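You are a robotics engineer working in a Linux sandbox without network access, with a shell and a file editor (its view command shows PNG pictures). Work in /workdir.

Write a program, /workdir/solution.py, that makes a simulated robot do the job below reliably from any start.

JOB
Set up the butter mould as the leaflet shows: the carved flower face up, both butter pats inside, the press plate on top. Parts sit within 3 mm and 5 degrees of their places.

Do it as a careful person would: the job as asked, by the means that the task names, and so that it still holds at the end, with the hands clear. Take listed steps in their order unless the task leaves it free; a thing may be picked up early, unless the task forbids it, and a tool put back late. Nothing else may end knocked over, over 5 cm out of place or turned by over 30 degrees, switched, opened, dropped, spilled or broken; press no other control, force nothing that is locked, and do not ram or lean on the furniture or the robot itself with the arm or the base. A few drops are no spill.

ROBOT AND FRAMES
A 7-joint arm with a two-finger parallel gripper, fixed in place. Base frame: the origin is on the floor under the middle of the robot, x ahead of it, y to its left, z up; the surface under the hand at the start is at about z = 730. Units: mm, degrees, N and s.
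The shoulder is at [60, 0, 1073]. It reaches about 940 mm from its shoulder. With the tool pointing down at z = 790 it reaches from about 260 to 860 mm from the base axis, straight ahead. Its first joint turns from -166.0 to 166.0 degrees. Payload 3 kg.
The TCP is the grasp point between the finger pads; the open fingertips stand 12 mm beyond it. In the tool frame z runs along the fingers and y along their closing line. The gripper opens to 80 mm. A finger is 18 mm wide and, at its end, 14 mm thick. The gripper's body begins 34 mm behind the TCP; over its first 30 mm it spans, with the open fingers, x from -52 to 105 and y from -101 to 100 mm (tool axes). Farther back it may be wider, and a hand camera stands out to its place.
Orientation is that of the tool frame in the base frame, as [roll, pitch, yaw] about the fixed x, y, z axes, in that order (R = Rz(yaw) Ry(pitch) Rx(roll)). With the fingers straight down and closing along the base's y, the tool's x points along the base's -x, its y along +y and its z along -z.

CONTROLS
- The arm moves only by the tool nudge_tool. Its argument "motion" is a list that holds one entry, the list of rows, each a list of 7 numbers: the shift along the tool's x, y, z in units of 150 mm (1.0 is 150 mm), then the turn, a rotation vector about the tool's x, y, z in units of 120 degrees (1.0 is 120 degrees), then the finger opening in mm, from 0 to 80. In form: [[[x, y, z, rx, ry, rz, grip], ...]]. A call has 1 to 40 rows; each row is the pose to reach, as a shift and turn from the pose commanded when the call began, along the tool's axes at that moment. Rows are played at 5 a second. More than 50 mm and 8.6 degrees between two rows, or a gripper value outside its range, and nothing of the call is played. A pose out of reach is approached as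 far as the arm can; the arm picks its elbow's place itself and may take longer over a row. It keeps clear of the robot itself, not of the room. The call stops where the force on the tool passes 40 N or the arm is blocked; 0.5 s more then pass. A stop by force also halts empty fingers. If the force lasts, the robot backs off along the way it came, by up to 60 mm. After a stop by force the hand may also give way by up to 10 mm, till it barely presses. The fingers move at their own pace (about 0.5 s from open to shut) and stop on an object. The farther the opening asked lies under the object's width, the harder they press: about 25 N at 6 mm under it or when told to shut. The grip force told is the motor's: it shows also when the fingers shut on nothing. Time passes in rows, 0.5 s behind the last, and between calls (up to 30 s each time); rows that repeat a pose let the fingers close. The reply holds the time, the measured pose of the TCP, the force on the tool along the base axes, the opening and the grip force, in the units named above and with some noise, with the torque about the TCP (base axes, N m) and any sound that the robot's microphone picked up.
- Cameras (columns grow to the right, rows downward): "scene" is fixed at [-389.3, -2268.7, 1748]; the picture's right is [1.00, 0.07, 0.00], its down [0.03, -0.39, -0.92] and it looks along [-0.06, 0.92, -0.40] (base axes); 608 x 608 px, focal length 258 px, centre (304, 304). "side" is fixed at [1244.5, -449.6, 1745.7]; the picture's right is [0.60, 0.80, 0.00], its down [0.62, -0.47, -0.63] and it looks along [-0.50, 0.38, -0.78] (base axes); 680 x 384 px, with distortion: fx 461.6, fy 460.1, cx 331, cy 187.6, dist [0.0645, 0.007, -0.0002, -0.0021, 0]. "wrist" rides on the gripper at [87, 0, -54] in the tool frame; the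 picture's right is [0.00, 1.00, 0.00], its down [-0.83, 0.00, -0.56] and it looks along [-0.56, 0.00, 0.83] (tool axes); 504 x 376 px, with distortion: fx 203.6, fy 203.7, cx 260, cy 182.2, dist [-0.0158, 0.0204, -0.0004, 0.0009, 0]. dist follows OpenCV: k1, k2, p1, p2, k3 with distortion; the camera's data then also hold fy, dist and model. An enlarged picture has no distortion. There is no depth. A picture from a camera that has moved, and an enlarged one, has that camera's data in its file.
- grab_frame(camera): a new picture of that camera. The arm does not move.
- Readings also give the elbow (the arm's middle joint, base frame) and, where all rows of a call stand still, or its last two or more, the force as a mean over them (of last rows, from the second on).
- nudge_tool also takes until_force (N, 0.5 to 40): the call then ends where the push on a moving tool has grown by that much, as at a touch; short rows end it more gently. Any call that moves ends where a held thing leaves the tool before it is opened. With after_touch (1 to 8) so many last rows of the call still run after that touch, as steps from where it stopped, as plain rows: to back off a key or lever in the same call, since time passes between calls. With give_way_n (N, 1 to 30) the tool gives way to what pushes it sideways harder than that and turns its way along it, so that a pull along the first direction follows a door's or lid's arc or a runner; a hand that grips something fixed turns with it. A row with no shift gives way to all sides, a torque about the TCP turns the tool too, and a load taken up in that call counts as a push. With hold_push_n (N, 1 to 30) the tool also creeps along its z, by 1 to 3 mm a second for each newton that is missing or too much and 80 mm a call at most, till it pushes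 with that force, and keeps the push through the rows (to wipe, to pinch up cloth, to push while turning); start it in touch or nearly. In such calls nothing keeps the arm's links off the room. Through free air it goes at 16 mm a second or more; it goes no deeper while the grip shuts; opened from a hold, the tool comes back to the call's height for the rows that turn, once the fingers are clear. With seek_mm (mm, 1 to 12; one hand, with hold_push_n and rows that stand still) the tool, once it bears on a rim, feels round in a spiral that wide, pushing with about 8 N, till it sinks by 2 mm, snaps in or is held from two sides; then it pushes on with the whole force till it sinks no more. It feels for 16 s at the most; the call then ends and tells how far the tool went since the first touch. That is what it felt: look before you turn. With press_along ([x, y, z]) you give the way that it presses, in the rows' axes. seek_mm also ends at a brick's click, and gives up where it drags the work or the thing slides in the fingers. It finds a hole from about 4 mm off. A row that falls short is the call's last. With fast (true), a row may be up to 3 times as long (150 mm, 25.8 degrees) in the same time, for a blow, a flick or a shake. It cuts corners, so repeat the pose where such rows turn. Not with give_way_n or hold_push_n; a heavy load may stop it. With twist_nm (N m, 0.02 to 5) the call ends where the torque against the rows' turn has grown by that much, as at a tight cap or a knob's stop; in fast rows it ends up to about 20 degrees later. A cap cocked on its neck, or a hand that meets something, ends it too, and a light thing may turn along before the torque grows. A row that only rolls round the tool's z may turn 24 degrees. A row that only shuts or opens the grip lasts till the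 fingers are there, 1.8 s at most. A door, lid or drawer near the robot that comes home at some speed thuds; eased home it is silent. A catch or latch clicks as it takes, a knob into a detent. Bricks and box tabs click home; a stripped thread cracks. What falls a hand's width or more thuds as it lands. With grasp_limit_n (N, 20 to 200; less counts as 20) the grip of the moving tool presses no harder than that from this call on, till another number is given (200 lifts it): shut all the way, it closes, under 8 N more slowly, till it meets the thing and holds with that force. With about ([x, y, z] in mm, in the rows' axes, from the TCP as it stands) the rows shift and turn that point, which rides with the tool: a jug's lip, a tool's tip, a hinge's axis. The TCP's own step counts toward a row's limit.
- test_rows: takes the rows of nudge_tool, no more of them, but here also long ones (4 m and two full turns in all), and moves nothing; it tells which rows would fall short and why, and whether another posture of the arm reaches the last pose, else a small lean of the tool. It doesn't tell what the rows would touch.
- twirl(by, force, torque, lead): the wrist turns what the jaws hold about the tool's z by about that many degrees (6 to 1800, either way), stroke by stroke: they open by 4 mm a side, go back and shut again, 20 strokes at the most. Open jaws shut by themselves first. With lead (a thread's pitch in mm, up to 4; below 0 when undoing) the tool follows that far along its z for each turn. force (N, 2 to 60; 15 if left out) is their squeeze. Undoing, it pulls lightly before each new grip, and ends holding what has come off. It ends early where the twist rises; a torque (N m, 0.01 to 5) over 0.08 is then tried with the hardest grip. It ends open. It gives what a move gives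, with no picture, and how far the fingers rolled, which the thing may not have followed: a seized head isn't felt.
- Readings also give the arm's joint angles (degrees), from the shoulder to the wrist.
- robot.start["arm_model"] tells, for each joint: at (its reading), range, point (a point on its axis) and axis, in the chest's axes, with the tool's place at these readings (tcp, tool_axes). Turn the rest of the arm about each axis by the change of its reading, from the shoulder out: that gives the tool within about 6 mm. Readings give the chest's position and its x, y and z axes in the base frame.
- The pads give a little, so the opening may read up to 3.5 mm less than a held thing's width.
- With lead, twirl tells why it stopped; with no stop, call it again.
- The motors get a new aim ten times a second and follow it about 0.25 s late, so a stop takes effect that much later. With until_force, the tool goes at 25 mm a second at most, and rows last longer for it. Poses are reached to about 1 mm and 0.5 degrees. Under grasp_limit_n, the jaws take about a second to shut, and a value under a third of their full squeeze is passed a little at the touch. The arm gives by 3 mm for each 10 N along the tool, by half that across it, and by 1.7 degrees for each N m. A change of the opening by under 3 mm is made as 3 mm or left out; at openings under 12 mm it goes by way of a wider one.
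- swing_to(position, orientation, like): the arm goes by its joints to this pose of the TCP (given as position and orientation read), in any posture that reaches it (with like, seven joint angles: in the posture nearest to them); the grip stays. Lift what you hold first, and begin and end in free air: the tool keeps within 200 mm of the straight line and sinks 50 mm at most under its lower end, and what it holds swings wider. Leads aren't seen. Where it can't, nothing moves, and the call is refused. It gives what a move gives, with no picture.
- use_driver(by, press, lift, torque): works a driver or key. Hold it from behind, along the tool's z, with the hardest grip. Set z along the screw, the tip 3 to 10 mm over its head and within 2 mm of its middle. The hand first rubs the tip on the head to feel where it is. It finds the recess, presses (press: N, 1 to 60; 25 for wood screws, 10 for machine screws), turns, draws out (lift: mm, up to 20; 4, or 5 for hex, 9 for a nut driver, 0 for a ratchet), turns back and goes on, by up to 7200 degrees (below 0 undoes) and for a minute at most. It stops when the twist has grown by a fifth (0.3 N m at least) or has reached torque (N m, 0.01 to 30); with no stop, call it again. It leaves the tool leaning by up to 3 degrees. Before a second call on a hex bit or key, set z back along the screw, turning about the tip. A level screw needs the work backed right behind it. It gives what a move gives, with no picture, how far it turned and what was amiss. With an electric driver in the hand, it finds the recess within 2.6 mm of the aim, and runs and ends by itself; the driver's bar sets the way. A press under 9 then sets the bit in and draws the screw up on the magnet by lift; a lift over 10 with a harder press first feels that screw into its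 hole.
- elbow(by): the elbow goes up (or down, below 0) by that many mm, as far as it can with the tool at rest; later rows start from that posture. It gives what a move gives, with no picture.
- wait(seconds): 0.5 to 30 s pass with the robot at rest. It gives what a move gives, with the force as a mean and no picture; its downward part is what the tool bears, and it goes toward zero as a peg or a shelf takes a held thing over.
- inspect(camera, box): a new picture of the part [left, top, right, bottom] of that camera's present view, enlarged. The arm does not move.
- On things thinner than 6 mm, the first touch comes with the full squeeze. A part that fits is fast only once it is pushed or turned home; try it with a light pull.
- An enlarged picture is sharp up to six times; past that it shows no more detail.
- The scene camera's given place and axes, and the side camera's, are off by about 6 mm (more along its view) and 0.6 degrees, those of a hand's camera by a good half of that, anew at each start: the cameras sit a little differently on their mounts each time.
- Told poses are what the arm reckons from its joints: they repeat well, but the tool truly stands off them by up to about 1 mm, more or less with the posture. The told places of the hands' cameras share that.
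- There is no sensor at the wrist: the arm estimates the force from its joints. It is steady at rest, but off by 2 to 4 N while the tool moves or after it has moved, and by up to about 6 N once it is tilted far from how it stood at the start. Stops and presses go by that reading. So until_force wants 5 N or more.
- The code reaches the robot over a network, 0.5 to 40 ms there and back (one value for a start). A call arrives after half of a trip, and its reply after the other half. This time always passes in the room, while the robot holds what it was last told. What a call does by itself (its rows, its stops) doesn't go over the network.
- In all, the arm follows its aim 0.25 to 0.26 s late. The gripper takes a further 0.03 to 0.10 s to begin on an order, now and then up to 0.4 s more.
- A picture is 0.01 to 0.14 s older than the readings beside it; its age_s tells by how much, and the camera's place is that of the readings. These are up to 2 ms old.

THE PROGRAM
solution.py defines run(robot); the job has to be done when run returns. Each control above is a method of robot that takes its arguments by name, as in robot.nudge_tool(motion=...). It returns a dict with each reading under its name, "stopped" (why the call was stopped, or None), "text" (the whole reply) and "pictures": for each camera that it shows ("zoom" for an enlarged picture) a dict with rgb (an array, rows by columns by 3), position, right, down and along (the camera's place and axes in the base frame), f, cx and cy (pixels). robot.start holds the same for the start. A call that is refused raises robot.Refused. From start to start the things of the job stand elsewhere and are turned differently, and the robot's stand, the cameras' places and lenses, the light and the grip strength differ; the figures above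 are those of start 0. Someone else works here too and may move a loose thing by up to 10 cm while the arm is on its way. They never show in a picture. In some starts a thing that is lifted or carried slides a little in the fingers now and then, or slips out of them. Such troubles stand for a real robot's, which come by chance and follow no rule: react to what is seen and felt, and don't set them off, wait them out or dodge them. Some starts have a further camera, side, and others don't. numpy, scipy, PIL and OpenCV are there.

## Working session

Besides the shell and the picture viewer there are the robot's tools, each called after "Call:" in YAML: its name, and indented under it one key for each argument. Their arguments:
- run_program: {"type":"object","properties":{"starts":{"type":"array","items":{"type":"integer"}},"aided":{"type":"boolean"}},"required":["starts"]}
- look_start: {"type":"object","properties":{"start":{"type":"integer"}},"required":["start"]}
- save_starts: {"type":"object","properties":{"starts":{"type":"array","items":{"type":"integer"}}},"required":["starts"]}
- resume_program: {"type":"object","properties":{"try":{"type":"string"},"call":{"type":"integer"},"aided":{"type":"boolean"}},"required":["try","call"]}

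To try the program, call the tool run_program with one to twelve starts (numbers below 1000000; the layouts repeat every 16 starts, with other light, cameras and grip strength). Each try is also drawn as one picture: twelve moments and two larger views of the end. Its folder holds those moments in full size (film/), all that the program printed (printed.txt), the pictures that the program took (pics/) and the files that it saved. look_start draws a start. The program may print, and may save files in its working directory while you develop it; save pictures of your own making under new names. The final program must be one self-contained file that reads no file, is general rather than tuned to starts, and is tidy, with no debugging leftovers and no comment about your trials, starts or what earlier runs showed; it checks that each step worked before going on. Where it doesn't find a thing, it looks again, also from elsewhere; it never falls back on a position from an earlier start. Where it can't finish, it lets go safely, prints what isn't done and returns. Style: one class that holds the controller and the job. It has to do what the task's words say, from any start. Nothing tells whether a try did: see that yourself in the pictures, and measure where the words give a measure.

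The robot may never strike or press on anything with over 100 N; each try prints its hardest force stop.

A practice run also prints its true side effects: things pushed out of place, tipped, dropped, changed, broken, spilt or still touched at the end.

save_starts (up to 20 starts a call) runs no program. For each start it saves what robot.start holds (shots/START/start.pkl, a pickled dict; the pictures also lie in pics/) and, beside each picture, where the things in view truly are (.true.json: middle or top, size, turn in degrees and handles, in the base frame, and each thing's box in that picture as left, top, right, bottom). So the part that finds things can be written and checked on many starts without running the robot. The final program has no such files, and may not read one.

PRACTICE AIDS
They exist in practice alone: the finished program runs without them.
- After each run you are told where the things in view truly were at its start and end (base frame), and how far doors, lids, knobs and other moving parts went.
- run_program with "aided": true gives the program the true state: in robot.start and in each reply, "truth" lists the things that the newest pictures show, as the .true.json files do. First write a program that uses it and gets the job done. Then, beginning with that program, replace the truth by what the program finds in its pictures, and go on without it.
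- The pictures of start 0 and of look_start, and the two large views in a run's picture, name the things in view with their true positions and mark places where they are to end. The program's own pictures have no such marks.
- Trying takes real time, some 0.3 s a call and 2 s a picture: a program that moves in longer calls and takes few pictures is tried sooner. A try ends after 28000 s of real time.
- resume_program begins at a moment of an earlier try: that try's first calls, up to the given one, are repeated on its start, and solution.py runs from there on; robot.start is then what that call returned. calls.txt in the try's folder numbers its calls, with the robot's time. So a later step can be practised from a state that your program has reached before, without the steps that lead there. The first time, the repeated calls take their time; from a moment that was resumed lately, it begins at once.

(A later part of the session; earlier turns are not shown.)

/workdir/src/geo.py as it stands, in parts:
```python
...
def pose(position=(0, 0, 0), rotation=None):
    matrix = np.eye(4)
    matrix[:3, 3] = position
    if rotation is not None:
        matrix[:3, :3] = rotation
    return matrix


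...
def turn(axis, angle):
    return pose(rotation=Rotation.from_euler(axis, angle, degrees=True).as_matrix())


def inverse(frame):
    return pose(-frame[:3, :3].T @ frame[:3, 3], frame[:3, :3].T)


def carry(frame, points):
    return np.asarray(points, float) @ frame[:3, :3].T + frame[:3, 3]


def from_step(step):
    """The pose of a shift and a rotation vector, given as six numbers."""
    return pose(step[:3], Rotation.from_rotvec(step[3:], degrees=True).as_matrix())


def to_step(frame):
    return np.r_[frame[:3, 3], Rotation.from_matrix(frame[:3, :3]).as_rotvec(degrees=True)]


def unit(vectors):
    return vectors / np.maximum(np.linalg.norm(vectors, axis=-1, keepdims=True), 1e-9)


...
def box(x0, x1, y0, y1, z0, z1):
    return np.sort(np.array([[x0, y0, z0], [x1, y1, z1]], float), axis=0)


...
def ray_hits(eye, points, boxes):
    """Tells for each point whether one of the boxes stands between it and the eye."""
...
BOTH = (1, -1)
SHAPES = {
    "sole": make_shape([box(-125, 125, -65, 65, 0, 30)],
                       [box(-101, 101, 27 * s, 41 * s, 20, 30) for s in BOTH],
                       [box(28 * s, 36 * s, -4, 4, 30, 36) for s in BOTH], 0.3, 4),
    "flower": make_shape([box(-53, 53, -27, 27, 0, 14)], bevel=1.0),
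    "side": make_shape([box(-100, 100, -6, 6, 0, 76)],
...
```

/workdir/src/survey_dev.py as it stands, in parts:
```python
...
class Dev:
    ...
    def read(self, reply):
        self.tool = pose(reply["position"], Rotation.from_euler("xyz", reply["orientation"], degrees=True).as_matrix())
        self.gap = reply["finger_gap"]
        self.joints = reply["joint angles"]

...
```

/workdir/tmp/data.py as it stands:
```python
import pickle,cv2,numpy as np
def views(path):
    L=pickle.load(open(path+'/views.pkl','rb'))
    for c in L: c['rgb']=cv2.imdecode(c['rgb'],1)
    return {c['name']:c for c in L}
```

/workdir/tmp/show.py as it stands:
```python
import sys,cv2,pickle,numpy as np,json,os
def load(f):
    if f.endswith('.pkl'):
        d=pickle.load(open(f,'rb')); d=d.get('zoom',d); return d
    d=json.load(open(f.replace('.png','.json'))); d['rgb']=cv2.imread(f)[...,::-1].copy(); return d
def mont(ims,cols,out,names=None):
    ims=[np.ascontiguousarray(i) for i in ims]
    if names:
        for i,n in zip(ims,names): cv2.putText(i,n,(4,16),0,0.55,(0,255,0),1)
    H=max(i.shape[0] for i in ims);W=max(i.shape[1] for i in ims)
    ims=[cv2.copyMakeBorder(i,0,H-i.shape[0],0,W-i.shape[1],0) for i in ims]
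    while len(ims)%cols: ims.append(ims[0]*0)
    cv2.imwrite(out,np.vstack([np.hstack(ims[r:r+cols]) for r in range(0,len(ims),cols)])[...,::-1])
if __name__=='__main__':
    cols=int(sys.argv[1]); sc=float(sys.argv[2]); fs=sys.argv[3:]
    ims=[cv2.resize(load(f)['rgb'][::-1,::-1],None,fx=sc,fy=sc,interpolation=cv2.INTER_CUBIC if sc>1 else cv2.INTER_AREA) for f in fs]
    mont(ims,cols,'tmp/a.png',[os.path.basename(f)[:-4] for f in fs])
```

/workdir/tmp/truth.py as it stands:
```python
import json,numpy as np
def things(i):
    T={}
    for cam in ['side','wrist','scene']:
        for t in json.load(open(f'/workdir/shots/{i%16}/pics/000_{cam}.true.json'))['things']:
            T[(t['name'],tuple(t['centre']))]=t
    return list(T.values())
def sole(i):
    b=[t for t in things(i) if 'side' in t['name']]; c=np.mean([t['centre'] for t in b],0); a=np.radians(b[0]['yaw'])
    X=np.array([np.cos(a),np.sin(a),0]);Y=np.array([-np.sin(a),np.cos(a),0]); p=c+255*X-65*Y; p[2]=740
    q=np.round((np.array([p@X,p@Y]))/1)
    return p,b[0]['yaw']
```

View /workdir/tmp/a.png

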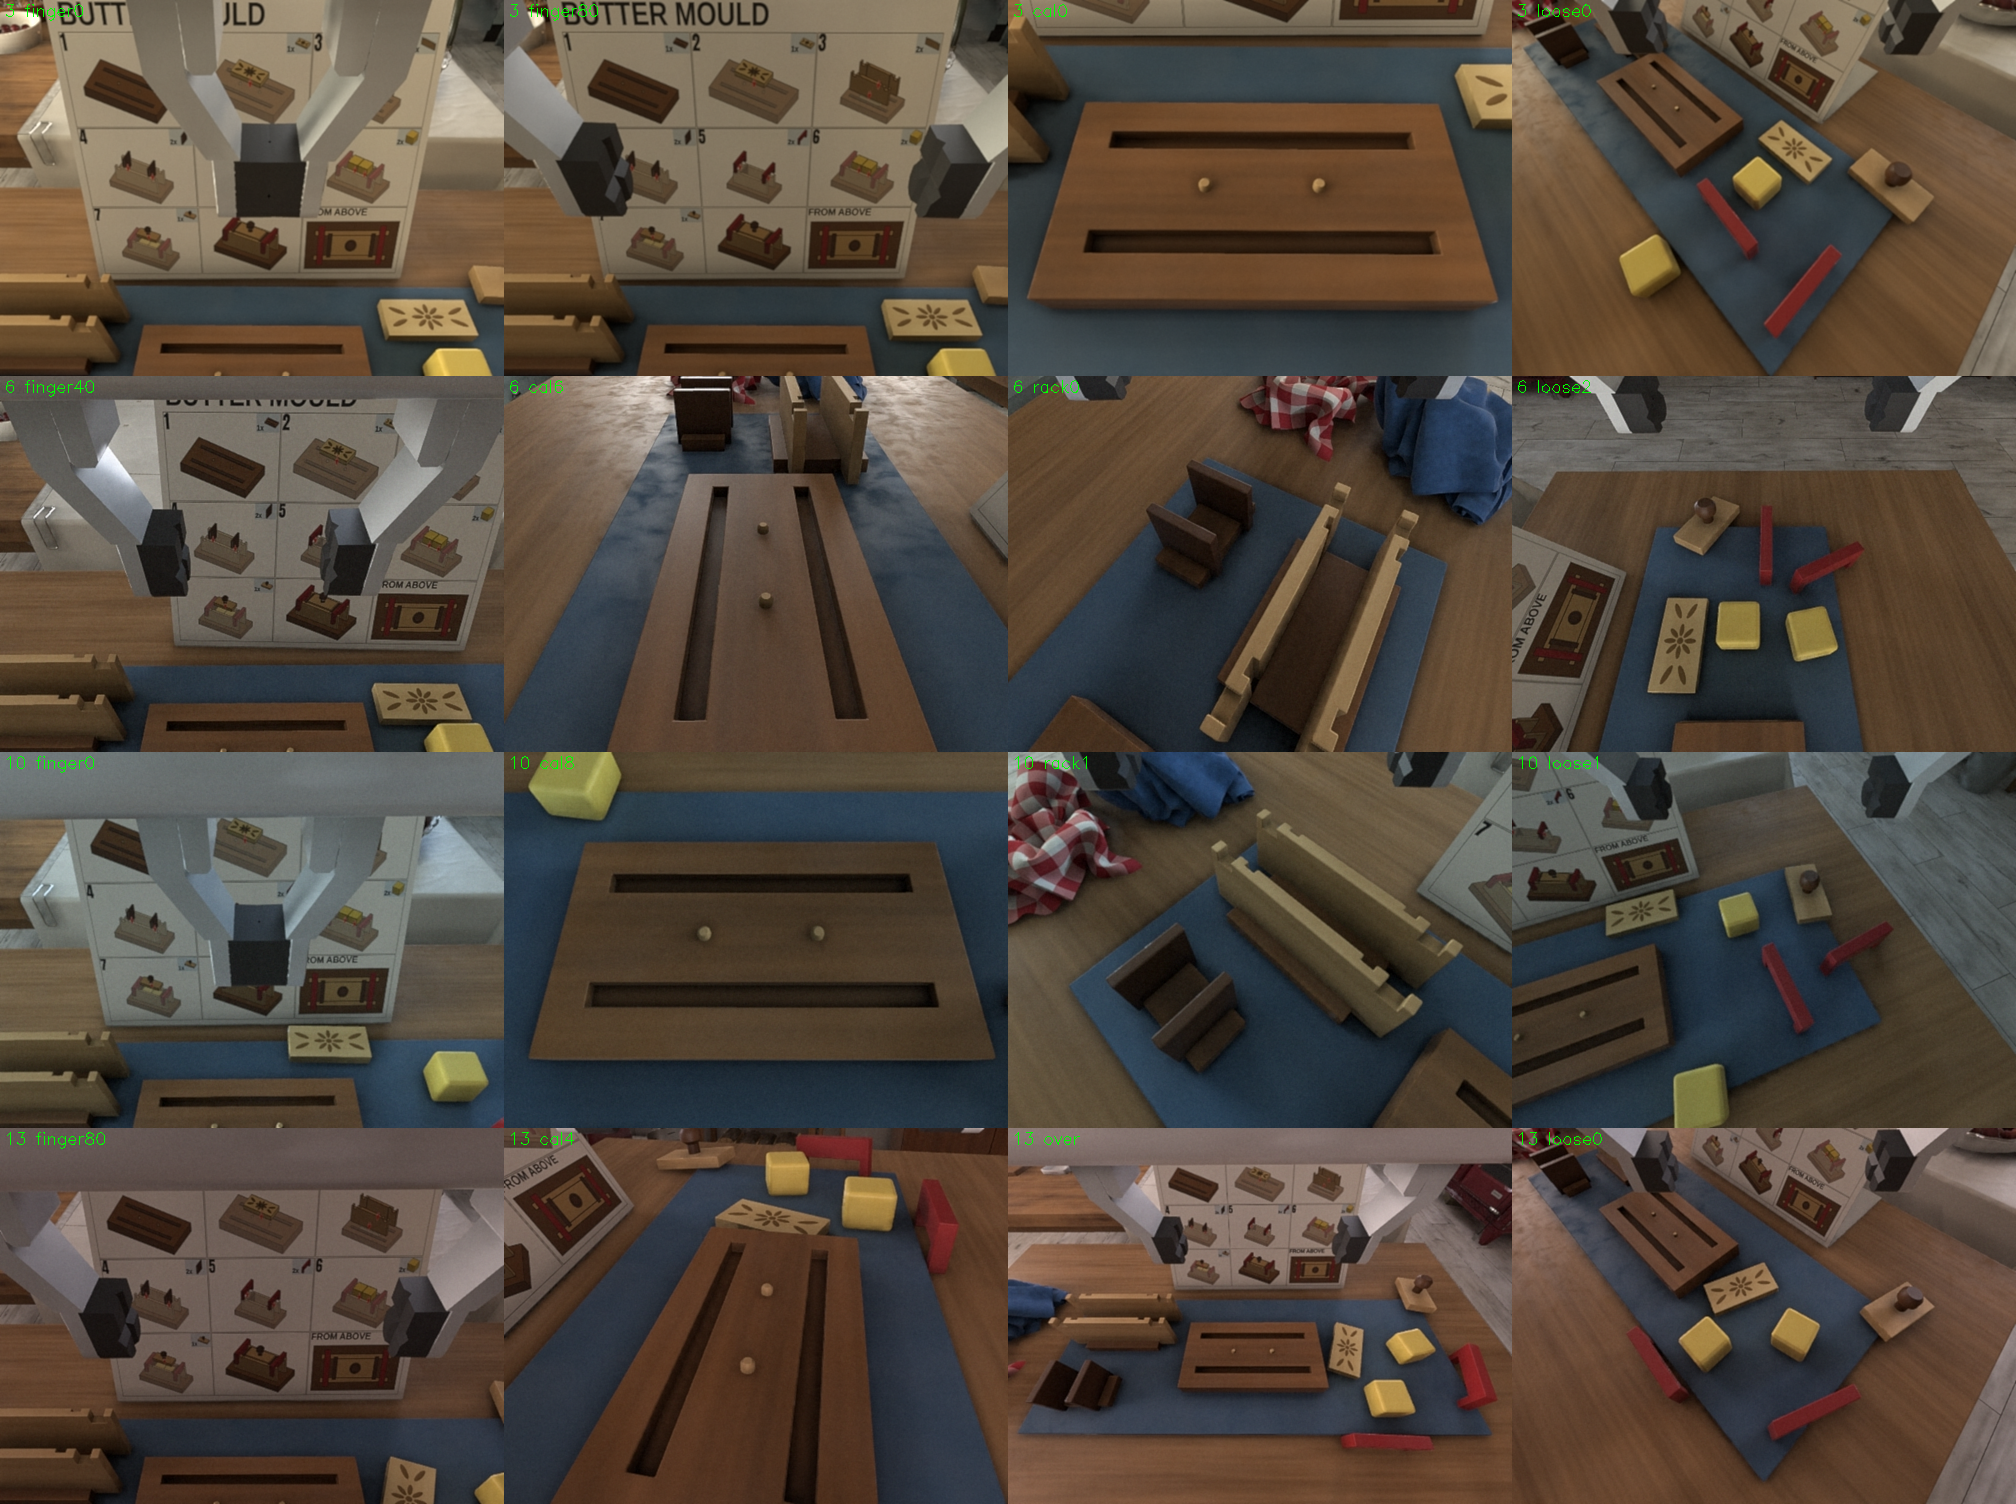

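```bash
cd /workdir; cat > src/fit.py <<'E'


# ---------------------------------------------------------------- the hand's shape

def hand_boxes(gap, lens):
    """The hand in the tool frame, for a finger opening and the camera's place."""
    half = gap / 2
    boxes = [box(-18, 18, -101, 101, -46, -34), box(-23, 23, -101, 101, -75, -46),
             box(-33, 33, -101, 101, -112, -75), box(-45, 45, -90, 90, -150, -112),
             box(-52, -30, -16, 16, -82, -46), box(23, 80, -6, 6, -102, -68)]
    for s in BOTH:
        boxes += [box(-9, 9, s * half, s * (half + 14), -7, 12),
                  box(-10, 10, s * (half + 6), s * (half + 19), -15, -7),
                  box(-11, 11, s * (half + 10), s * (half + 25), -34, -15)]
    return np.array([*boxes, box(-13, 21, -13, 13, -30, 6) + lens])


# ---------------------------------------------------------------- fitting shapes to pictures

def project(view, points):
    seen = carry(inverse(view.camera), points)
    return view.centre + view.f * seen[..., :2] / np.maximum(seen[..., 2:], 1.0)


def sample(image, pixels):
    """The image's values at a 2-D array of pixels; zero outside the picture."""
    pixels = pixels.astype(np.float32)
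    return cv2.remap(image, pixels[..., 0], pixels[..., 1], cv2.INTER_LINEAR)


def visible(view, points, bodies):
    """Tells which points the view shows, given the (boxes, pose) bodies that may hide them."""
    pixels = project(view, points)
    shown = ((pixels > 6) & (pixels < np.array(view.image.shape[1::-1]) - 7)).all(1)
    for boxes, frame in [*bodies, (view.hand, view.tool)]:
        back = inverse(frame)
        eye, ends = carry(back, view.camera[:3, 3]), carry(back, points[shown])
        near = ray_hits(eye, ends, np.array([[boxes[:, 0].min(0), boxes[:, 1].max(0)]]))
        if near.any():
            shown[np.flatnonzero(shown)[near][ray_hits(eye, ends[near], boxes)]] = False
    return shown


def outline(view, shape, place, frame, bodies):
    """The edges of a shape that a view shows.

    For each edge point: its pixel, the outward normal there, how far it moves along that normal
    for a step of the shape in the given frame, the pixels per mm, and whether it is on the rim.
    """
    corner, along, face1, face2 = shape.edges.transpose(1, 0, 2)
    outward = unit(face1 + face2)
    core = corner - shape.bevel * (face1 + face2)
    sight = unit(carry(inverse(place), view.camera[:3, 3]) - core)
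    facing = np.array([(sight * face1).sum(1), (sight * face2).sum(1)])
    rim = facing.min(0) < 0.05
    grazing = unit(np.cross(along, sight))
    grazing *= np.sign((grazing * outward).sum(1))[:, None]
    points = carry(place, core + shape.bevel * np.where(rim[:, None], grazing, outward))
    keep = (facing.max(0) > 0.08) & (np.abs((sight * along).sum(1)) < 0.97) & (rim | (shape.bevel < 2))
    keep[keep] = visible(view, carry(place, (corner + 0.5 * outward)[keep]), [*bodies, (shape.boxes, place)])
    points, rim = points[keep], rim[keep]
    to_camera = view.camera[:3, :3]
    seen = carry(inverse(view.camera), points)
    along = along[keep] @ place[:3, :3].T @ to_camera
    tangent = unit(along[:, :2] - seen[:, :2] / seen[:, 2:] * along[:, 2:])
    normal = np.c_[-tangent[:, 1], tangent[:, 0]]
    scale = view.f / seen[:, 2]
    pull = np.c_[normal, -(normal * seen[:, :2]).sum(1) / seen[:, 2]] @ to_camera.T * scale[:, None]
    sign = np.where((pull @ place[:3, :3] * outward[keep]).sum(1) < 0, -1.0, 1.0)[:, None]
    pull = sign * pull @ frame[:3, :3]
    slope = np.c_[pull, np.radians(np.cross(carry(inverse(frame), points), pull))]
    return Record(pixels=project(view, points), normal=sign * normal, slope=slope, scale=scale, rim=rim)


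def edge_strength(view, line, reach):
    """The colour step at each whole-pixel offset up to reach along the outline's normals."""
    offsets = np.arange(-reach - 1, reach + 2.0)[None, :, None] * line.normal[:, None]
    aside = line.normal[:, None, ::-1] * [-1, 1]
    limit = np.array(view.image.shape[1::-1]) - 1
    colours = sum(sample(view.image, np.clip(line.pixels[:, None] + offsets + k * aside, 0, limit))
                  for k in (-2, 0, 2)) / 3
    strength = np.linalg.norm(colours[:, 2:] - colours[:, :-2], axis=-1) / 2
    peak = strength >= maximum_filter1d(strength, 3, axis=1)
    peak[:, [0, -1]] = False
    return strength, peak * strength ** 2 / (strength ** 2 + 0.02 ** 2)


def outlines(views, shape, place, frame, bodies):
    lines = [(view, outline(view, shape, place, frame, bodies)) for view in views]
    return [(view, line) for view, line in lines if len(line.rim) > 2]


def search(views, shape, place, frame, spread, bodies):
    """Tries many steps of the given spread and returns the pose whose edges meet the most."""
    random = np.random.default_rng(0)
    lines = outlines(views, shape, place, frame, bodies)
    if not lines:
        return place
    slope = np.vstack([line.slope for _, line in lines]).astype(np.float32)
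    scale = np.concatenate([line.scale for _, line in lines])
    reach = int(np.clip(3 * np.linalg.norm(slope * spread, axis=1).max(), 6, 90))
    peaks = np.vstack([edge_strength(view, line, reach)[1] for view, line in lines])
    peaks = np.pad(peaks - 0.5 * gaussian_filter1d(peaks, 4 * np.median(scale), axis=1), ((0, 0), (1, 1)))
    mean, cover = np.zeros(6), np.diag(np.square(spread))
    for count in (3000, 1200, 600, 600, 400, 400):
        width = np.sqrt(np.median(np.einsum("ni,ij,nj->n", slope, cover, slope)))
        blur = max(0.3 * width, 0.4 * np.median(scale), 1.0)
        field = np.minimum(gaussian_filter1d(peaks, blur, axis=1) * blur * 2.5, 1.0)
        steps = random.multivariate_normal(mean, cover, count)
        index = np.clip(np.rint(steps.astype(np.float32) @ slope.T).astype(int) + reach + 1, 0, 2 * reach + 2)
        score = field[np.arange(len(slope)), index].mean(1) - 0.004 * ((steps / spread) ** 2).sum(1)
        best = steps[np.argsort(-score)[:25]]
        mean, cover = best[:8].mean(0), np.cov(best.T) + 0.1 * cover
    return frame @ from_step(best[0]) @ inverse(frame) @ place


def refine(views, shape, place, expected, frame, spread, bodies, windows=(1.5, 1.0, 0.7, 0.6)):
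    """Draws the shape onto the nearest edges, held to the expected pose by the given spread.

    Returns the pose, the share of its outline that lies on edges, and the fit's information matrix.
    """
    support, points, information = 0.0, 0, np.zeros((6, 6))
    for window in windows:
        information, pull, hits = np.zeros((6, 6)), np.zeros(6), []
        for view, line in outlines(views, shape, place, frame, bodies):
            width = np.maximum(window * line.scale, 1.2)
            reach = int(2 * width.max() + 2)
            strength, peaks = edge_strength(view, line, reach)
            offsets = np.arange(-reach, reach + 1)
            choice = peaks * np.sqrt(strength) * np.exp(-0.5 * (offsets / width[:, None]) ** 2)
            rows, at = np.arange(len(choice)), choice.argmax(1).clip(1, 2 * reach - 1)
            before, here, after = (strength[rows, at + k] for k in (-1, 0, 1))
            offset = offsets[at] + np.clip((before - after) / np.minimum(2 * (before + after - 2 * here), -1e-6), -0.5, 0.5)
            near = peaks[rows, at] / (1 + (offset / width) ** 2) ** 2
            weight = near * np.where(line.rim, 1.0, 0.4) / (0.6 ** 2 + (0.6 * line.scale) ** 2)
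            information += line.slope.T @ (line.slope * weight[:, None])
            pull += line.slope.T @ (weight * offset)
            hits.append(np.c_[peaks[rows, at] * (np.abs(offset) < 1.3 * width), np.where(line.rim, 1.0, 0.4)])
        if not hits:
            break
        hits = np.vstack(hits)
        support, points = np.average(hits[:, 0], weights=hits[:, 1]), len(hits)
        hold = 1 / np.square(spread)
        strayed = to_step(inverse(frame) @ place @ inverse(expected) @ frame)
        step = np.linalg.solve(information + np.diag(hold), pull - hold * strayed)
        place = frame @ from_step(step) @ inverse(frame) @ place
    return Record(pose=place, support=support, points=points, information=information)


def fit(views, shape, expected, frame, spread, bodies):
    """The shape's pose near the expected one; spread tells how far off that may be, in the frame."""
    spread = np.array(spread, float)
    place = search(views, shape, expected, frame, spread, bodies)
    if spread.max() > 3:
        place = search(views, shape, place, frame, np.minimum(spread, np.maximum(spread / 4, 1)), bodies)
    return refine(views, shape, place, expected, frame, spread, bodies)
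E
cat > tmp/lib.py <<'E'
import sys,time,pickle; sys.path[:0]=['/workdir/tmp']
exec(open('/workdir/src/geo.py').read()); exec(open('/workdir/src/fit.py').read())
from data import views as loadviews
from show import mont
from truth import things, sole as truesole
np.set_printoptions(precision=2,suppress=True,linewidth=200)
OFF=0.5
def mk(c,E=np.eye(4)):
    A=np.array([c['right'],c['down'],c['along']]).T; u,_,vt=np.linalg.svd(A); told=pose(c['position'],u@vt)
    return Record(told=told,camera=told@E,f=c['f'],centre=np.array([c['cx'],c['cy']])-OFF,rgb=c['rgb'],tool=c['tool'],name=c['name'],
       hand=hand_boxes(c['gap'],(inverse(c['tool'])@told)[:3,3])[:-1]+box(-1.5,1.5,-1.5,1.5,-1.5,1.5),
       image=cv2.GaussianBlur(np.log(c['rgb'].astype(np.float32)+20),(0,0),0.9))
def draw(v,items,bodies=()):
    im=v.rgb.copy()
    for sh,T in items:
        l=outline(v,sh,T,T,bodies)
        for a in l.pixels: cv2.circle(im,tuple(int(x*8) for x in a),6,(0,255,0),-1,cv2.LINE_AA,3)
    return im[::-1,::-1]
def calib(vs,M,verbose=False):
    fits=[fit([v],SHAPES['sole'],M,M,[6,6,4,.5,.5,1.5],[]) for v in vs]
    fits=[refine([v],SHAPES['sole'],f.pose,f.pose,M,[10,10,10,3,3,3],[]) for v,f in zip(vs,fits)]
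    from scipy.optimize import least_squares
    W=[np.linalg.cholesky(np.linalg.inv(np.linalg.inv(f.information+1e-3*np.eye(6))*4+np.diag(np.square([.3,.3,.3,.05,.05,.05])))).T for f in fits]
    def raw(x):
        E=from_step(x[:6]); S=M@from_step(x[6:])
        return [to_step(inverse(S)@v.told@E@inverse(v.camera)@f.pose) for v,f in zip(vs,fits)]
    res=lambda x: np.r_[np.concatenate([w@r for w,r in zip(W,raw(x))]),x[:6]/[4,4,4,.4,.4,.4],x[9:11]/.05]
    s=least_squares(res,np.zeros(12),loss='soft_l1',f_scale=2)
    if verbose:
        for v,f,r in zip(vs,fits,raw(s.x)): print('  ',v.name,round(f.support,2),f.points,r)
        print('   sd',np.sqrt(np.diag(np.linalg.inv(s.jac.T@s.jac))))
    return from_step(s.x[:6]),M@from_step(s.x[6:])
E
cat > tmp/t1.py <<'E'
from lib import *
for s in (2,3,6,10,13,0):
    V=loadviews(f'runs/008_start{s}'); p,a=truesole(s); M=pose(p)@turn('z',a)
    vs=[mk(V[f'cal{i}']) for i in range(10)]
    t=time.time(); E,S=calib(vs,M,s in(2,3)); print(s,'E',to_step(E),'sole',to_step(inverse(M)@S),time.time()-t)
    pickle.dump((E,S),open(f'tmp/cal{s}.pkl','wb'))
    for sub in ([0,1,3,5,7],[1,4,6,7,8]):
        E,S=calib([vs[i] for i in sub],M); print('     ',to_step(E),'sole',to_step(inverse(M)@S))
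E
PYTHONPATH=tmp python3 tmp/t1.py
```

```text
Traceback (most recent call last):
  File "/workdir/tmp/t1.py", line 1, in <module>
    from lib import *
  File "/workdir/tmp/lib.py", line 2, in <module>
    exec(open('/workdir/src/geo.py').read()); exec(open('/workdir/src/fit.py').read())
    ~~~~^^^^^^^^^^^^^^^^^^^^^^^^^^^^^^^^^^^^
  File "<string>", line 9, in <module>
ModuleNotFoundError: No module named 'cv2'
```

```bash
cd /workdir && ls && cat src/geo.py && cat src/fit.py
```

```text
pics
runs
shots
solution.py
src
start0
tmp
"""Sets up the butter mould as the leaflet shows, guided by the wrist camera and by touch.

Lengths are in mm and angles in degrees; poses are 4 x 4 matrices. A part's origin is the middle
of its underside. The mould's frame is the sole's: x along it, y across it, z up.
"""
from itertools import product
from types import SimpleNamespace as Record

import cv2
import numpy as np
from scipy.ndimage import gaussian_filter1d, maximum_filter1d
from scipy.spatial.transform import Rotation

UP = np.array([0.0, 0.0, 1.0])


# ---------------------------------------------------------------- poses

def pose(position=(0, 0, 0), rotation=None):
    matrix = np.eye(4)
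    matrix[:3, 3] = position
    if rotation is not None:
        matrix[:3, :3] = rotation
    return matrix


def shift(x=0.0, y=0.0, z=0.0):
    return pose((x, y, z))


def turn(axis, angle):
    return pose(rotation=Rotation.from_euler(axis, angle, degrees=True).as_matrix())


def inverse(frame):
    return pose(-frame[:3, :3].T @ frame[:3, 3], frame[:3, :3].T)


def carry(frame, points):
    return np.asarray(points, float) @ frame[:3, :3].T + frame[:3, 3]


def from_step(step):
    """The pose of a shift and a rotation vector, given as six numbers."""
    return pose(step[:3], Rotation.from_rotvec(step[3:], degrees=True).as_matrix())


def to_step(frame):
    return np.r_[frame[:3, 3], Rotation.from_matrix(frame[:3, :3]).as_rotvec(degrees=True)]


def unit(vectors):
    return vectors / np.maximum(np.linalg.norm(vectors, axis=-1, keepdims=True), 1e-9)


def heading(vector):
    return np.degrees(np.arctan2(vector[1], vector[0]))


def wrap(angle, period=360.0):
    return (angle + period / 2) % period - period / 2


# ---------------------------------------------------------------- shapes made of boxes

def box(x0, x1, y0, y1, z0, z1):
    return np.sort(np.array([[x0, y0, z0], [x1, y1, z1]], float), axis=0)


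def box_distance(points, boxes):
    """Signed distance of each point from the nearest of the boxes."""
    middle, half = boxes.mean(1), (boxes[:, 1] - boxes[:, 0]) / 2
    over = np.abs(points[..., None, :] - middle) - half
    return (np.linalg.norm(np.maximum(over, 0), axis=-1) + np.minimum(over.max(-1), 0)).min(-1)


def ray_hits(eye, points, boxes):
    """Tells for each point whether one of the boxes stands between it and the eye."""
    rays = points - eye
    rays = np.where(np.abs(rays) < 1e-9, 1e-9, rays)[:, None]
    first, second = (boxes[:, 0] - eye) / rays, (boxes[:, 1] - eye) / rays
    enter, leave = np.minimum(first, second).max(-1), np.maximum(first, second).min(-1)
    return ((enter < leave) & (enter < 1) & (leave > 0)).any(1)


def make_shape(solids, cuts=(), extras=(), bevel=0.0, spacing=3.0):
    """A body of solids less cuts: its boxes, and points along its outer edges.

    Extras stand for round features; they hide and collide, but give no edges.
    """
    every = np.array([*solids, *cuts])
    grid = [np.unique(every[:, :, axis]) for axis in range(3)]
    cells = np.stack(np.meshgrid(*[(g[1:] + g[:-1]) / 2 for g in grid], indexing="ij"), -1)
    filled = box_distance(cells, np.array(solids)) < 0
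    if len(cuts):
        filled &= box_distance(cells, np.array(cuts)) > 0
    boxes, left = [], filled.copy()
    while left.any():
        low = np.argwhere(left)[0]
        high = low + 1
        for axis in range(3):
            while high[axis] < left.shape[axis] and filled[tuple(
                    slice(a, b + (k == axis)) for k, (a, b) in enumerate(zip(low, high)))].all():
                high[axis] += 1
        left[tuple(map(slice, low, high))] = False
        boxes.append([[grid[k][i] for k, i in enumerate(end)] for end in (low, high)])
    edges, axes = [], np.eye(3)
    for along in range(3):
        first, second = (along + 1) % 3, (along + 2) % 3
        padded = np.pad(filled.transpose(first, second, along), 1)
        for i, j in product(range(len(grid[first])), range(len(grid[second]))):
            around = padded[i:i + 2, j:j + 2]
            for a, b in product((0, 1), repeat=2):
                outer = around[a, b] & (around.sum((0, 1)) == 1)
                for low, high in grid[along][np.flatnonzero(np.diff(outer))].reshape(-1, 2):
                    low, high = low + bevel + 0.5, high - bevel - 0.5
                    count = int(np.clip(round((high - low) / spacing), 2, 40))
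                    for at in low + (np.arange(count) + 0.5) / count * (high - low):
                        point = grid[first][i] * axes[first] + grid[second][j] * axes[second] + at * axes[along]
                        edges.append([point, axes[along], (1 - 2 * a) * axes[first], (1 - 2 * b) * axes[second]])
    boxes = np.array([*boxes, *extras])
    return Record(boxes=boxes, edges=np.array(edges), bevel=bevel,
                  bounds=np.array([boxes[:, 0].min(0), boxes[:, 1].max(0)]))


BOTH = (1, -1)
SHAPES = {
    "sole": make_shape([box(-125, 125, -65, 65, 0, 30)],
                       [box(-101, 101, 27 * s, 41 * s, 20, 30) for s in BOTH],
                       [box(28 * s, 36 * s, -4, 4, 30, 36) for s in BOTH], 0.3, 4),
    "flower": make_shape([box(-53, 53, -27, 27, 0, 14)], bevel=1.0),
    "side": make_shape([box(-100, 100, -6, 6, 0, 76)],
                       [box(75 * s, 93 * s, -6, 6, 64, 76) for s in BOTH]
                       + [box(53.5 * s, 65.5 * s, 1, 6, 0, 76) for s in BOTH], bevel=1.0),
    "end": make_shape([box(-5, 5, -32.5, 32.5, 0, 66)], bevel=1.0),
    "clamp": make_shape([box(-8, 8, -53, 53, 0, 52)], [box(-8, 8, -41, 41, 0, 24)], bevel=1.0),
    "pat": make_shape([box(-24.5, 24.5, -25, 25, 0, 42)], bevel=3.5),
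    "press": make_shape([box(-53, 53, -27, 27, 0, 14)],
                        extras=[box(-8, 8, -8, 8, 14, 28), box(-15, 15, -15, 15, 28, 54)], bevel=1.0),
}


# ---------------------------------------------------------------- the hand's shape

def hand_boxes(gap, lens):
    """The hand in the tool frame, for a finger opening and the camera's place."""
    half = gap / 2
    boxes = [box(-18, 18, -101, 101, -46, -34), box(-23, 23, -101, 101, -75, -46),
             box(-33, 33, -101, 101, -112, -75), box(-45, 45, -90, 90, -150, -112),
             box(-52, -30, -16, 16, -82, -46), box(23, 80, -6, 6, -102, -68)]
    for s in BOTH:
        boxes += [box(-9, 9, s * half, s * (half + 14), -7, 12),
                  box(-10, 10, s * (half + 6), s * (half + 19), -15, -7),
                  box(-11, 11, s * (half + 10), s * (half + 25), -34, -15)]
    return np.array([*boxes, box(-13, 21, -13, 13, -30, 6) + lens])


# ---------------------------------------------------------------- fitting shapes to pictures

def project(view, points):
    seen = carry(inverse(view.camera), points)
    return view.centre + view.f * seen[..., :2] / np.maximum(seen[..., 2:], 1.0)


def sample(image, pixels):
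    """The image's values at a 2-D array of pixels; zero outside the picture."""
    pixels = pixels.astype(np.float32)
    return cv2.remap(image, pixels[..., 0], pixels[..., 1], cv2.INTER_LINEAR)


def visible(view, points, bodies):
    """Tells which points the view shows, given the (boxes, pose) bodies that may hide them."""
    pixels = project(view, points)
    shown = ((pixels > 6) & (pixels < np.array(view.image.shape[1::-1]) - 7)).all(1)
    for boxes, frame in [*bodies, (view.hand, view.tool)]:
        back = inverse(frame)
        eye, ends = carry(back, view.camera[:3, 3]), carry(back, points[shown])
        near = ray_hits(eye, ends, np.array([[boxes[:, 0].min(0), boxes[:, 1].max(0)]]))
        if near.any():
            shown[np.flatnonzero(shown)[near][ray_hits(eye, ends[near], boxes)]] = False
    return shown


def outline(view, shape, place, frame, bodies):
    """The edges of a shape that a view shows.

    For each edge point: its pixel, the outward normal there, how far it moves along that normal
    for a step of the shape in the given frame, the pixels per mm, and whether it is on the rim.
    """
    corner, along, face1, face2 = shape.edges.transpose(1, 0, 2)
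    outward = unit(face1 + face2)
    core = corner - shape.bevel * (face1 + face2)
    sight = unit(carry(inverse(place), view.camera[:3, 3]) - core)
    facing = np.array([(sight * face1).sum(1), (sight * face2).sum(1)])
    rim = facing.min(0) < 0.05
    grazing = unit(np.cross(along, sight))
    grazing *= np.sign((grazing * outward).sum(1))[:, None]
    points = carry(place, core + shape.bevel * np.where(rim[:, None], grazing, outward))
    keep = (facing.max(0) > 0.08) & (np.abs((sight * along).sum(1)) < 0.97) & (rim | (shape.bevel < 2))
    keep[keep] = visible(view, carry(place, (corner + 0.5 * outward)[keep]), [*bodies, (shape.boxes, place)])
    points, rim = points[keep], rim[keep]
    to_camera = view.camera[:3, :3]
    seen = carry(inverse(view.camera), points)
    along = along[keep] @ place[:3, :3].T @ to_camera
    tangent = unit(along[:, :2] - seen[:, :2] / seen[:, 2:] * along[:, 2:])
    normal = np.c_[-tangent[:, 1], tangent[:, 0]]
    scale = view.f / seen[:, 2]
    pull = np.c_[normal, -(normal * seen[:, :2]).sum(1) / seen[:, 2]] @ to_camera.T * scale[:, None]
    sign = np.where((pull @ place[:3, :3] * outward[keep]).sum(1) < 0, -1.0, 1.0)[:, None]
    pull = sign * pull @ frame[:3, :3]
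    slope = np.c_[pull, np.radians(np.cross(carry(inverse(frame), points), pull))]
    return Record(pixels=project(view, points), normal=sign * normal, slope=slope, scale=scale, rim=rim)


def edge_strength(view, line, reach):
    """The colour step at each whole-pixel offset up to reach along the outline's normals."""
    offsets = np.arange(-reach - 1, reach + 2.0)[None, :, None] * line.normal[:, None]
    aside = line.normal[:, None, ::-1] * [-1, 1]
    limit = np.array(view.image.shape[1::-1]) - 1
    colours = sum(sample(view.image, np.clip(line.pixels[:, None] + offsets + k * aside, 0, limit))
                  for k in (-2, 0, 2)) / 3
    strength = np.linalg.norm(colours[:, 2:] - colours[:, :-2], axis=-1) / 2
    peak = strength >= maximum_filter1d(strength, 3, axis=1)
    peak[:, [0, -1]] = False
    return strength, peak * strength ** 2 / (strength ** 2 + 0.02 ** 2)


def outlines(views, shape, place, frame, bodies):
    lines = [(view, outline(view, shape, place, frame, bodies)) for view in views]
    return [(view, line) for view, line in lines if len(line.rim) > 2]


def search(views, shape, place, frame, spread, bodies):
    """Tries many steps of the given spread and returns the pose whose edges meet the most."""
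    random = np.random.default_rng(0)
    lines = outlines(views, shape, place, frame, bodies)
    if not lines:
        return place
    slope = np.vstack([line.slope for _, line in lines]).astype(np.float32)
    scale = np.concatenate([line.scale for _, line in lines])
    reach = int(np.clip(3 * np.linalg.norm(slope * spread, axis=1).max(), 6, 90))
    peaks = np.vstack([edge_strength(view, line, reach)[1] for view, line in lines])
    peaks = np.pad(peaks - 0.5 * gaussian_filter1d(peaks, 4 * np.median(scale), axis=1), ((0, 0), (1, 1)))
    mean, cover = np.zeros(6), np.diag(np.square(spread))
    for count in (3000, 1200, 600, 600, 400, 400):
        width = np.sqrt(np.median(np.einsum("ni,ij,nj->n", slope, cover, slope)))
        blur = max(0.3 * width, 0.4 * np.median(scale), 1.0)
        field = np.minimum(gaussian_filter1d(peaks, blur, axis=1) * blur * 2.5, 1.0)
        steps = random.multivariate_normal(mean, cover, count)
        index = np.clip(np.rint(steps.astype(np.float32) @ slope.T).astype(int) + reach + 1, 0, 2 * reach + 2)
        score = field[np.arange(len(slope)), index].mean(1) - 0.004 * ((steps / spread) ** 2).sum(1)
        best = steps[np.argsort(-score)[:25]]
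        mean, cover = best[:8].mean(0), np.cov(best.T) + 0.1 * cover
    return frame @ from_step(best[0]) @ inverse(frame) @ place


def refine(views, shape, place, expected, frame, spread, bodies, windows=(1.5, 1.0, 0.7, 0.6)):
    """Draws the shape onto the nearest edges, held to the expected pose by the given spread.

    Returns the pose, the share of its outline that lies on edges, and the fit's information matrix.
    """
    support, points, information = 0.0, 0, np.zeros((6, 6))
    for window in windows:
        information, pull, hits = np.zeros((6, 6)), np.zeros(6), []
        for view, line in outlines(views, shape, place, frame, bodies):
            width = np.maximum(window * line.scale, 1.2)
            reach = int(2 * width.max() + 2)
            strength, peaks = edge_strength(view, line, reach)
            offsets = np.arange(-reach, reach + 1)
            choice = peaks * np.sqrt(strength) * np.exp(-0.5 * (offsets / width[:, None]) ** 2)
            rows, at = np.arange(len(choice)), choice.argmax(1).clip(1, 2 * reach - 1)
            before, here, after = (strength[rows, at + k] for k in (-1, 0, 1))
            offset = offsets[at] + np.clip((before - after) / np.minimum(2 * (before + after - 2 * here), -1e-6), -0.5, 0.5)
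            near = peaks[rows, at] / (1 + (offset / width) ** 2) ** 2
            weight = near * np.where(line.rim, 1.0, 0.4) / (0.6 ** 2 + (0.6 * line.scale) ** 2)
            information += line.slope.T @ (line.slope * weight[:, None])
            pull += line.slope.T @ (weight * offset)
            hits.append(np.c_[peaks[rows, at] * (np.abs(offset) < 1.3 * width), np.where(line.rim, 1.0, 0.4)])
        if not hits:
            break
        hits = np.vstack(hits)
        support, points = np.average(hits[:, 0], weights=hits[:, 1]), len(hits)
        hold = 1 / np.square(spread)
        strayed = to_step(inverse(frame) @ place @ inverse(expected) @ frame)
        step = np.linalg.solve(information + np.diag(hold), pull - hold * strayed)
        place = frame @ from_step(step) @ inverse(frame) @ place
    return Record(pose=place, support=support, points=points, information=information)


def fit(views, shape, expected, frame, spread, bodies):
    """The shape's pose near the expected one; spread tells how far off that may be, in the frame."""
    spread = np.array(spread, float)
    place = search(views, shape, expected, frame, spread, bodies)
    if spread.max() > 3:
        place = search(views, shape, place, frame, np.minimum(spread, np.maximum(spread / 4, 1)), bodies)
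    return refine(views, shape, place, expected, frame, spread, bodies)
```

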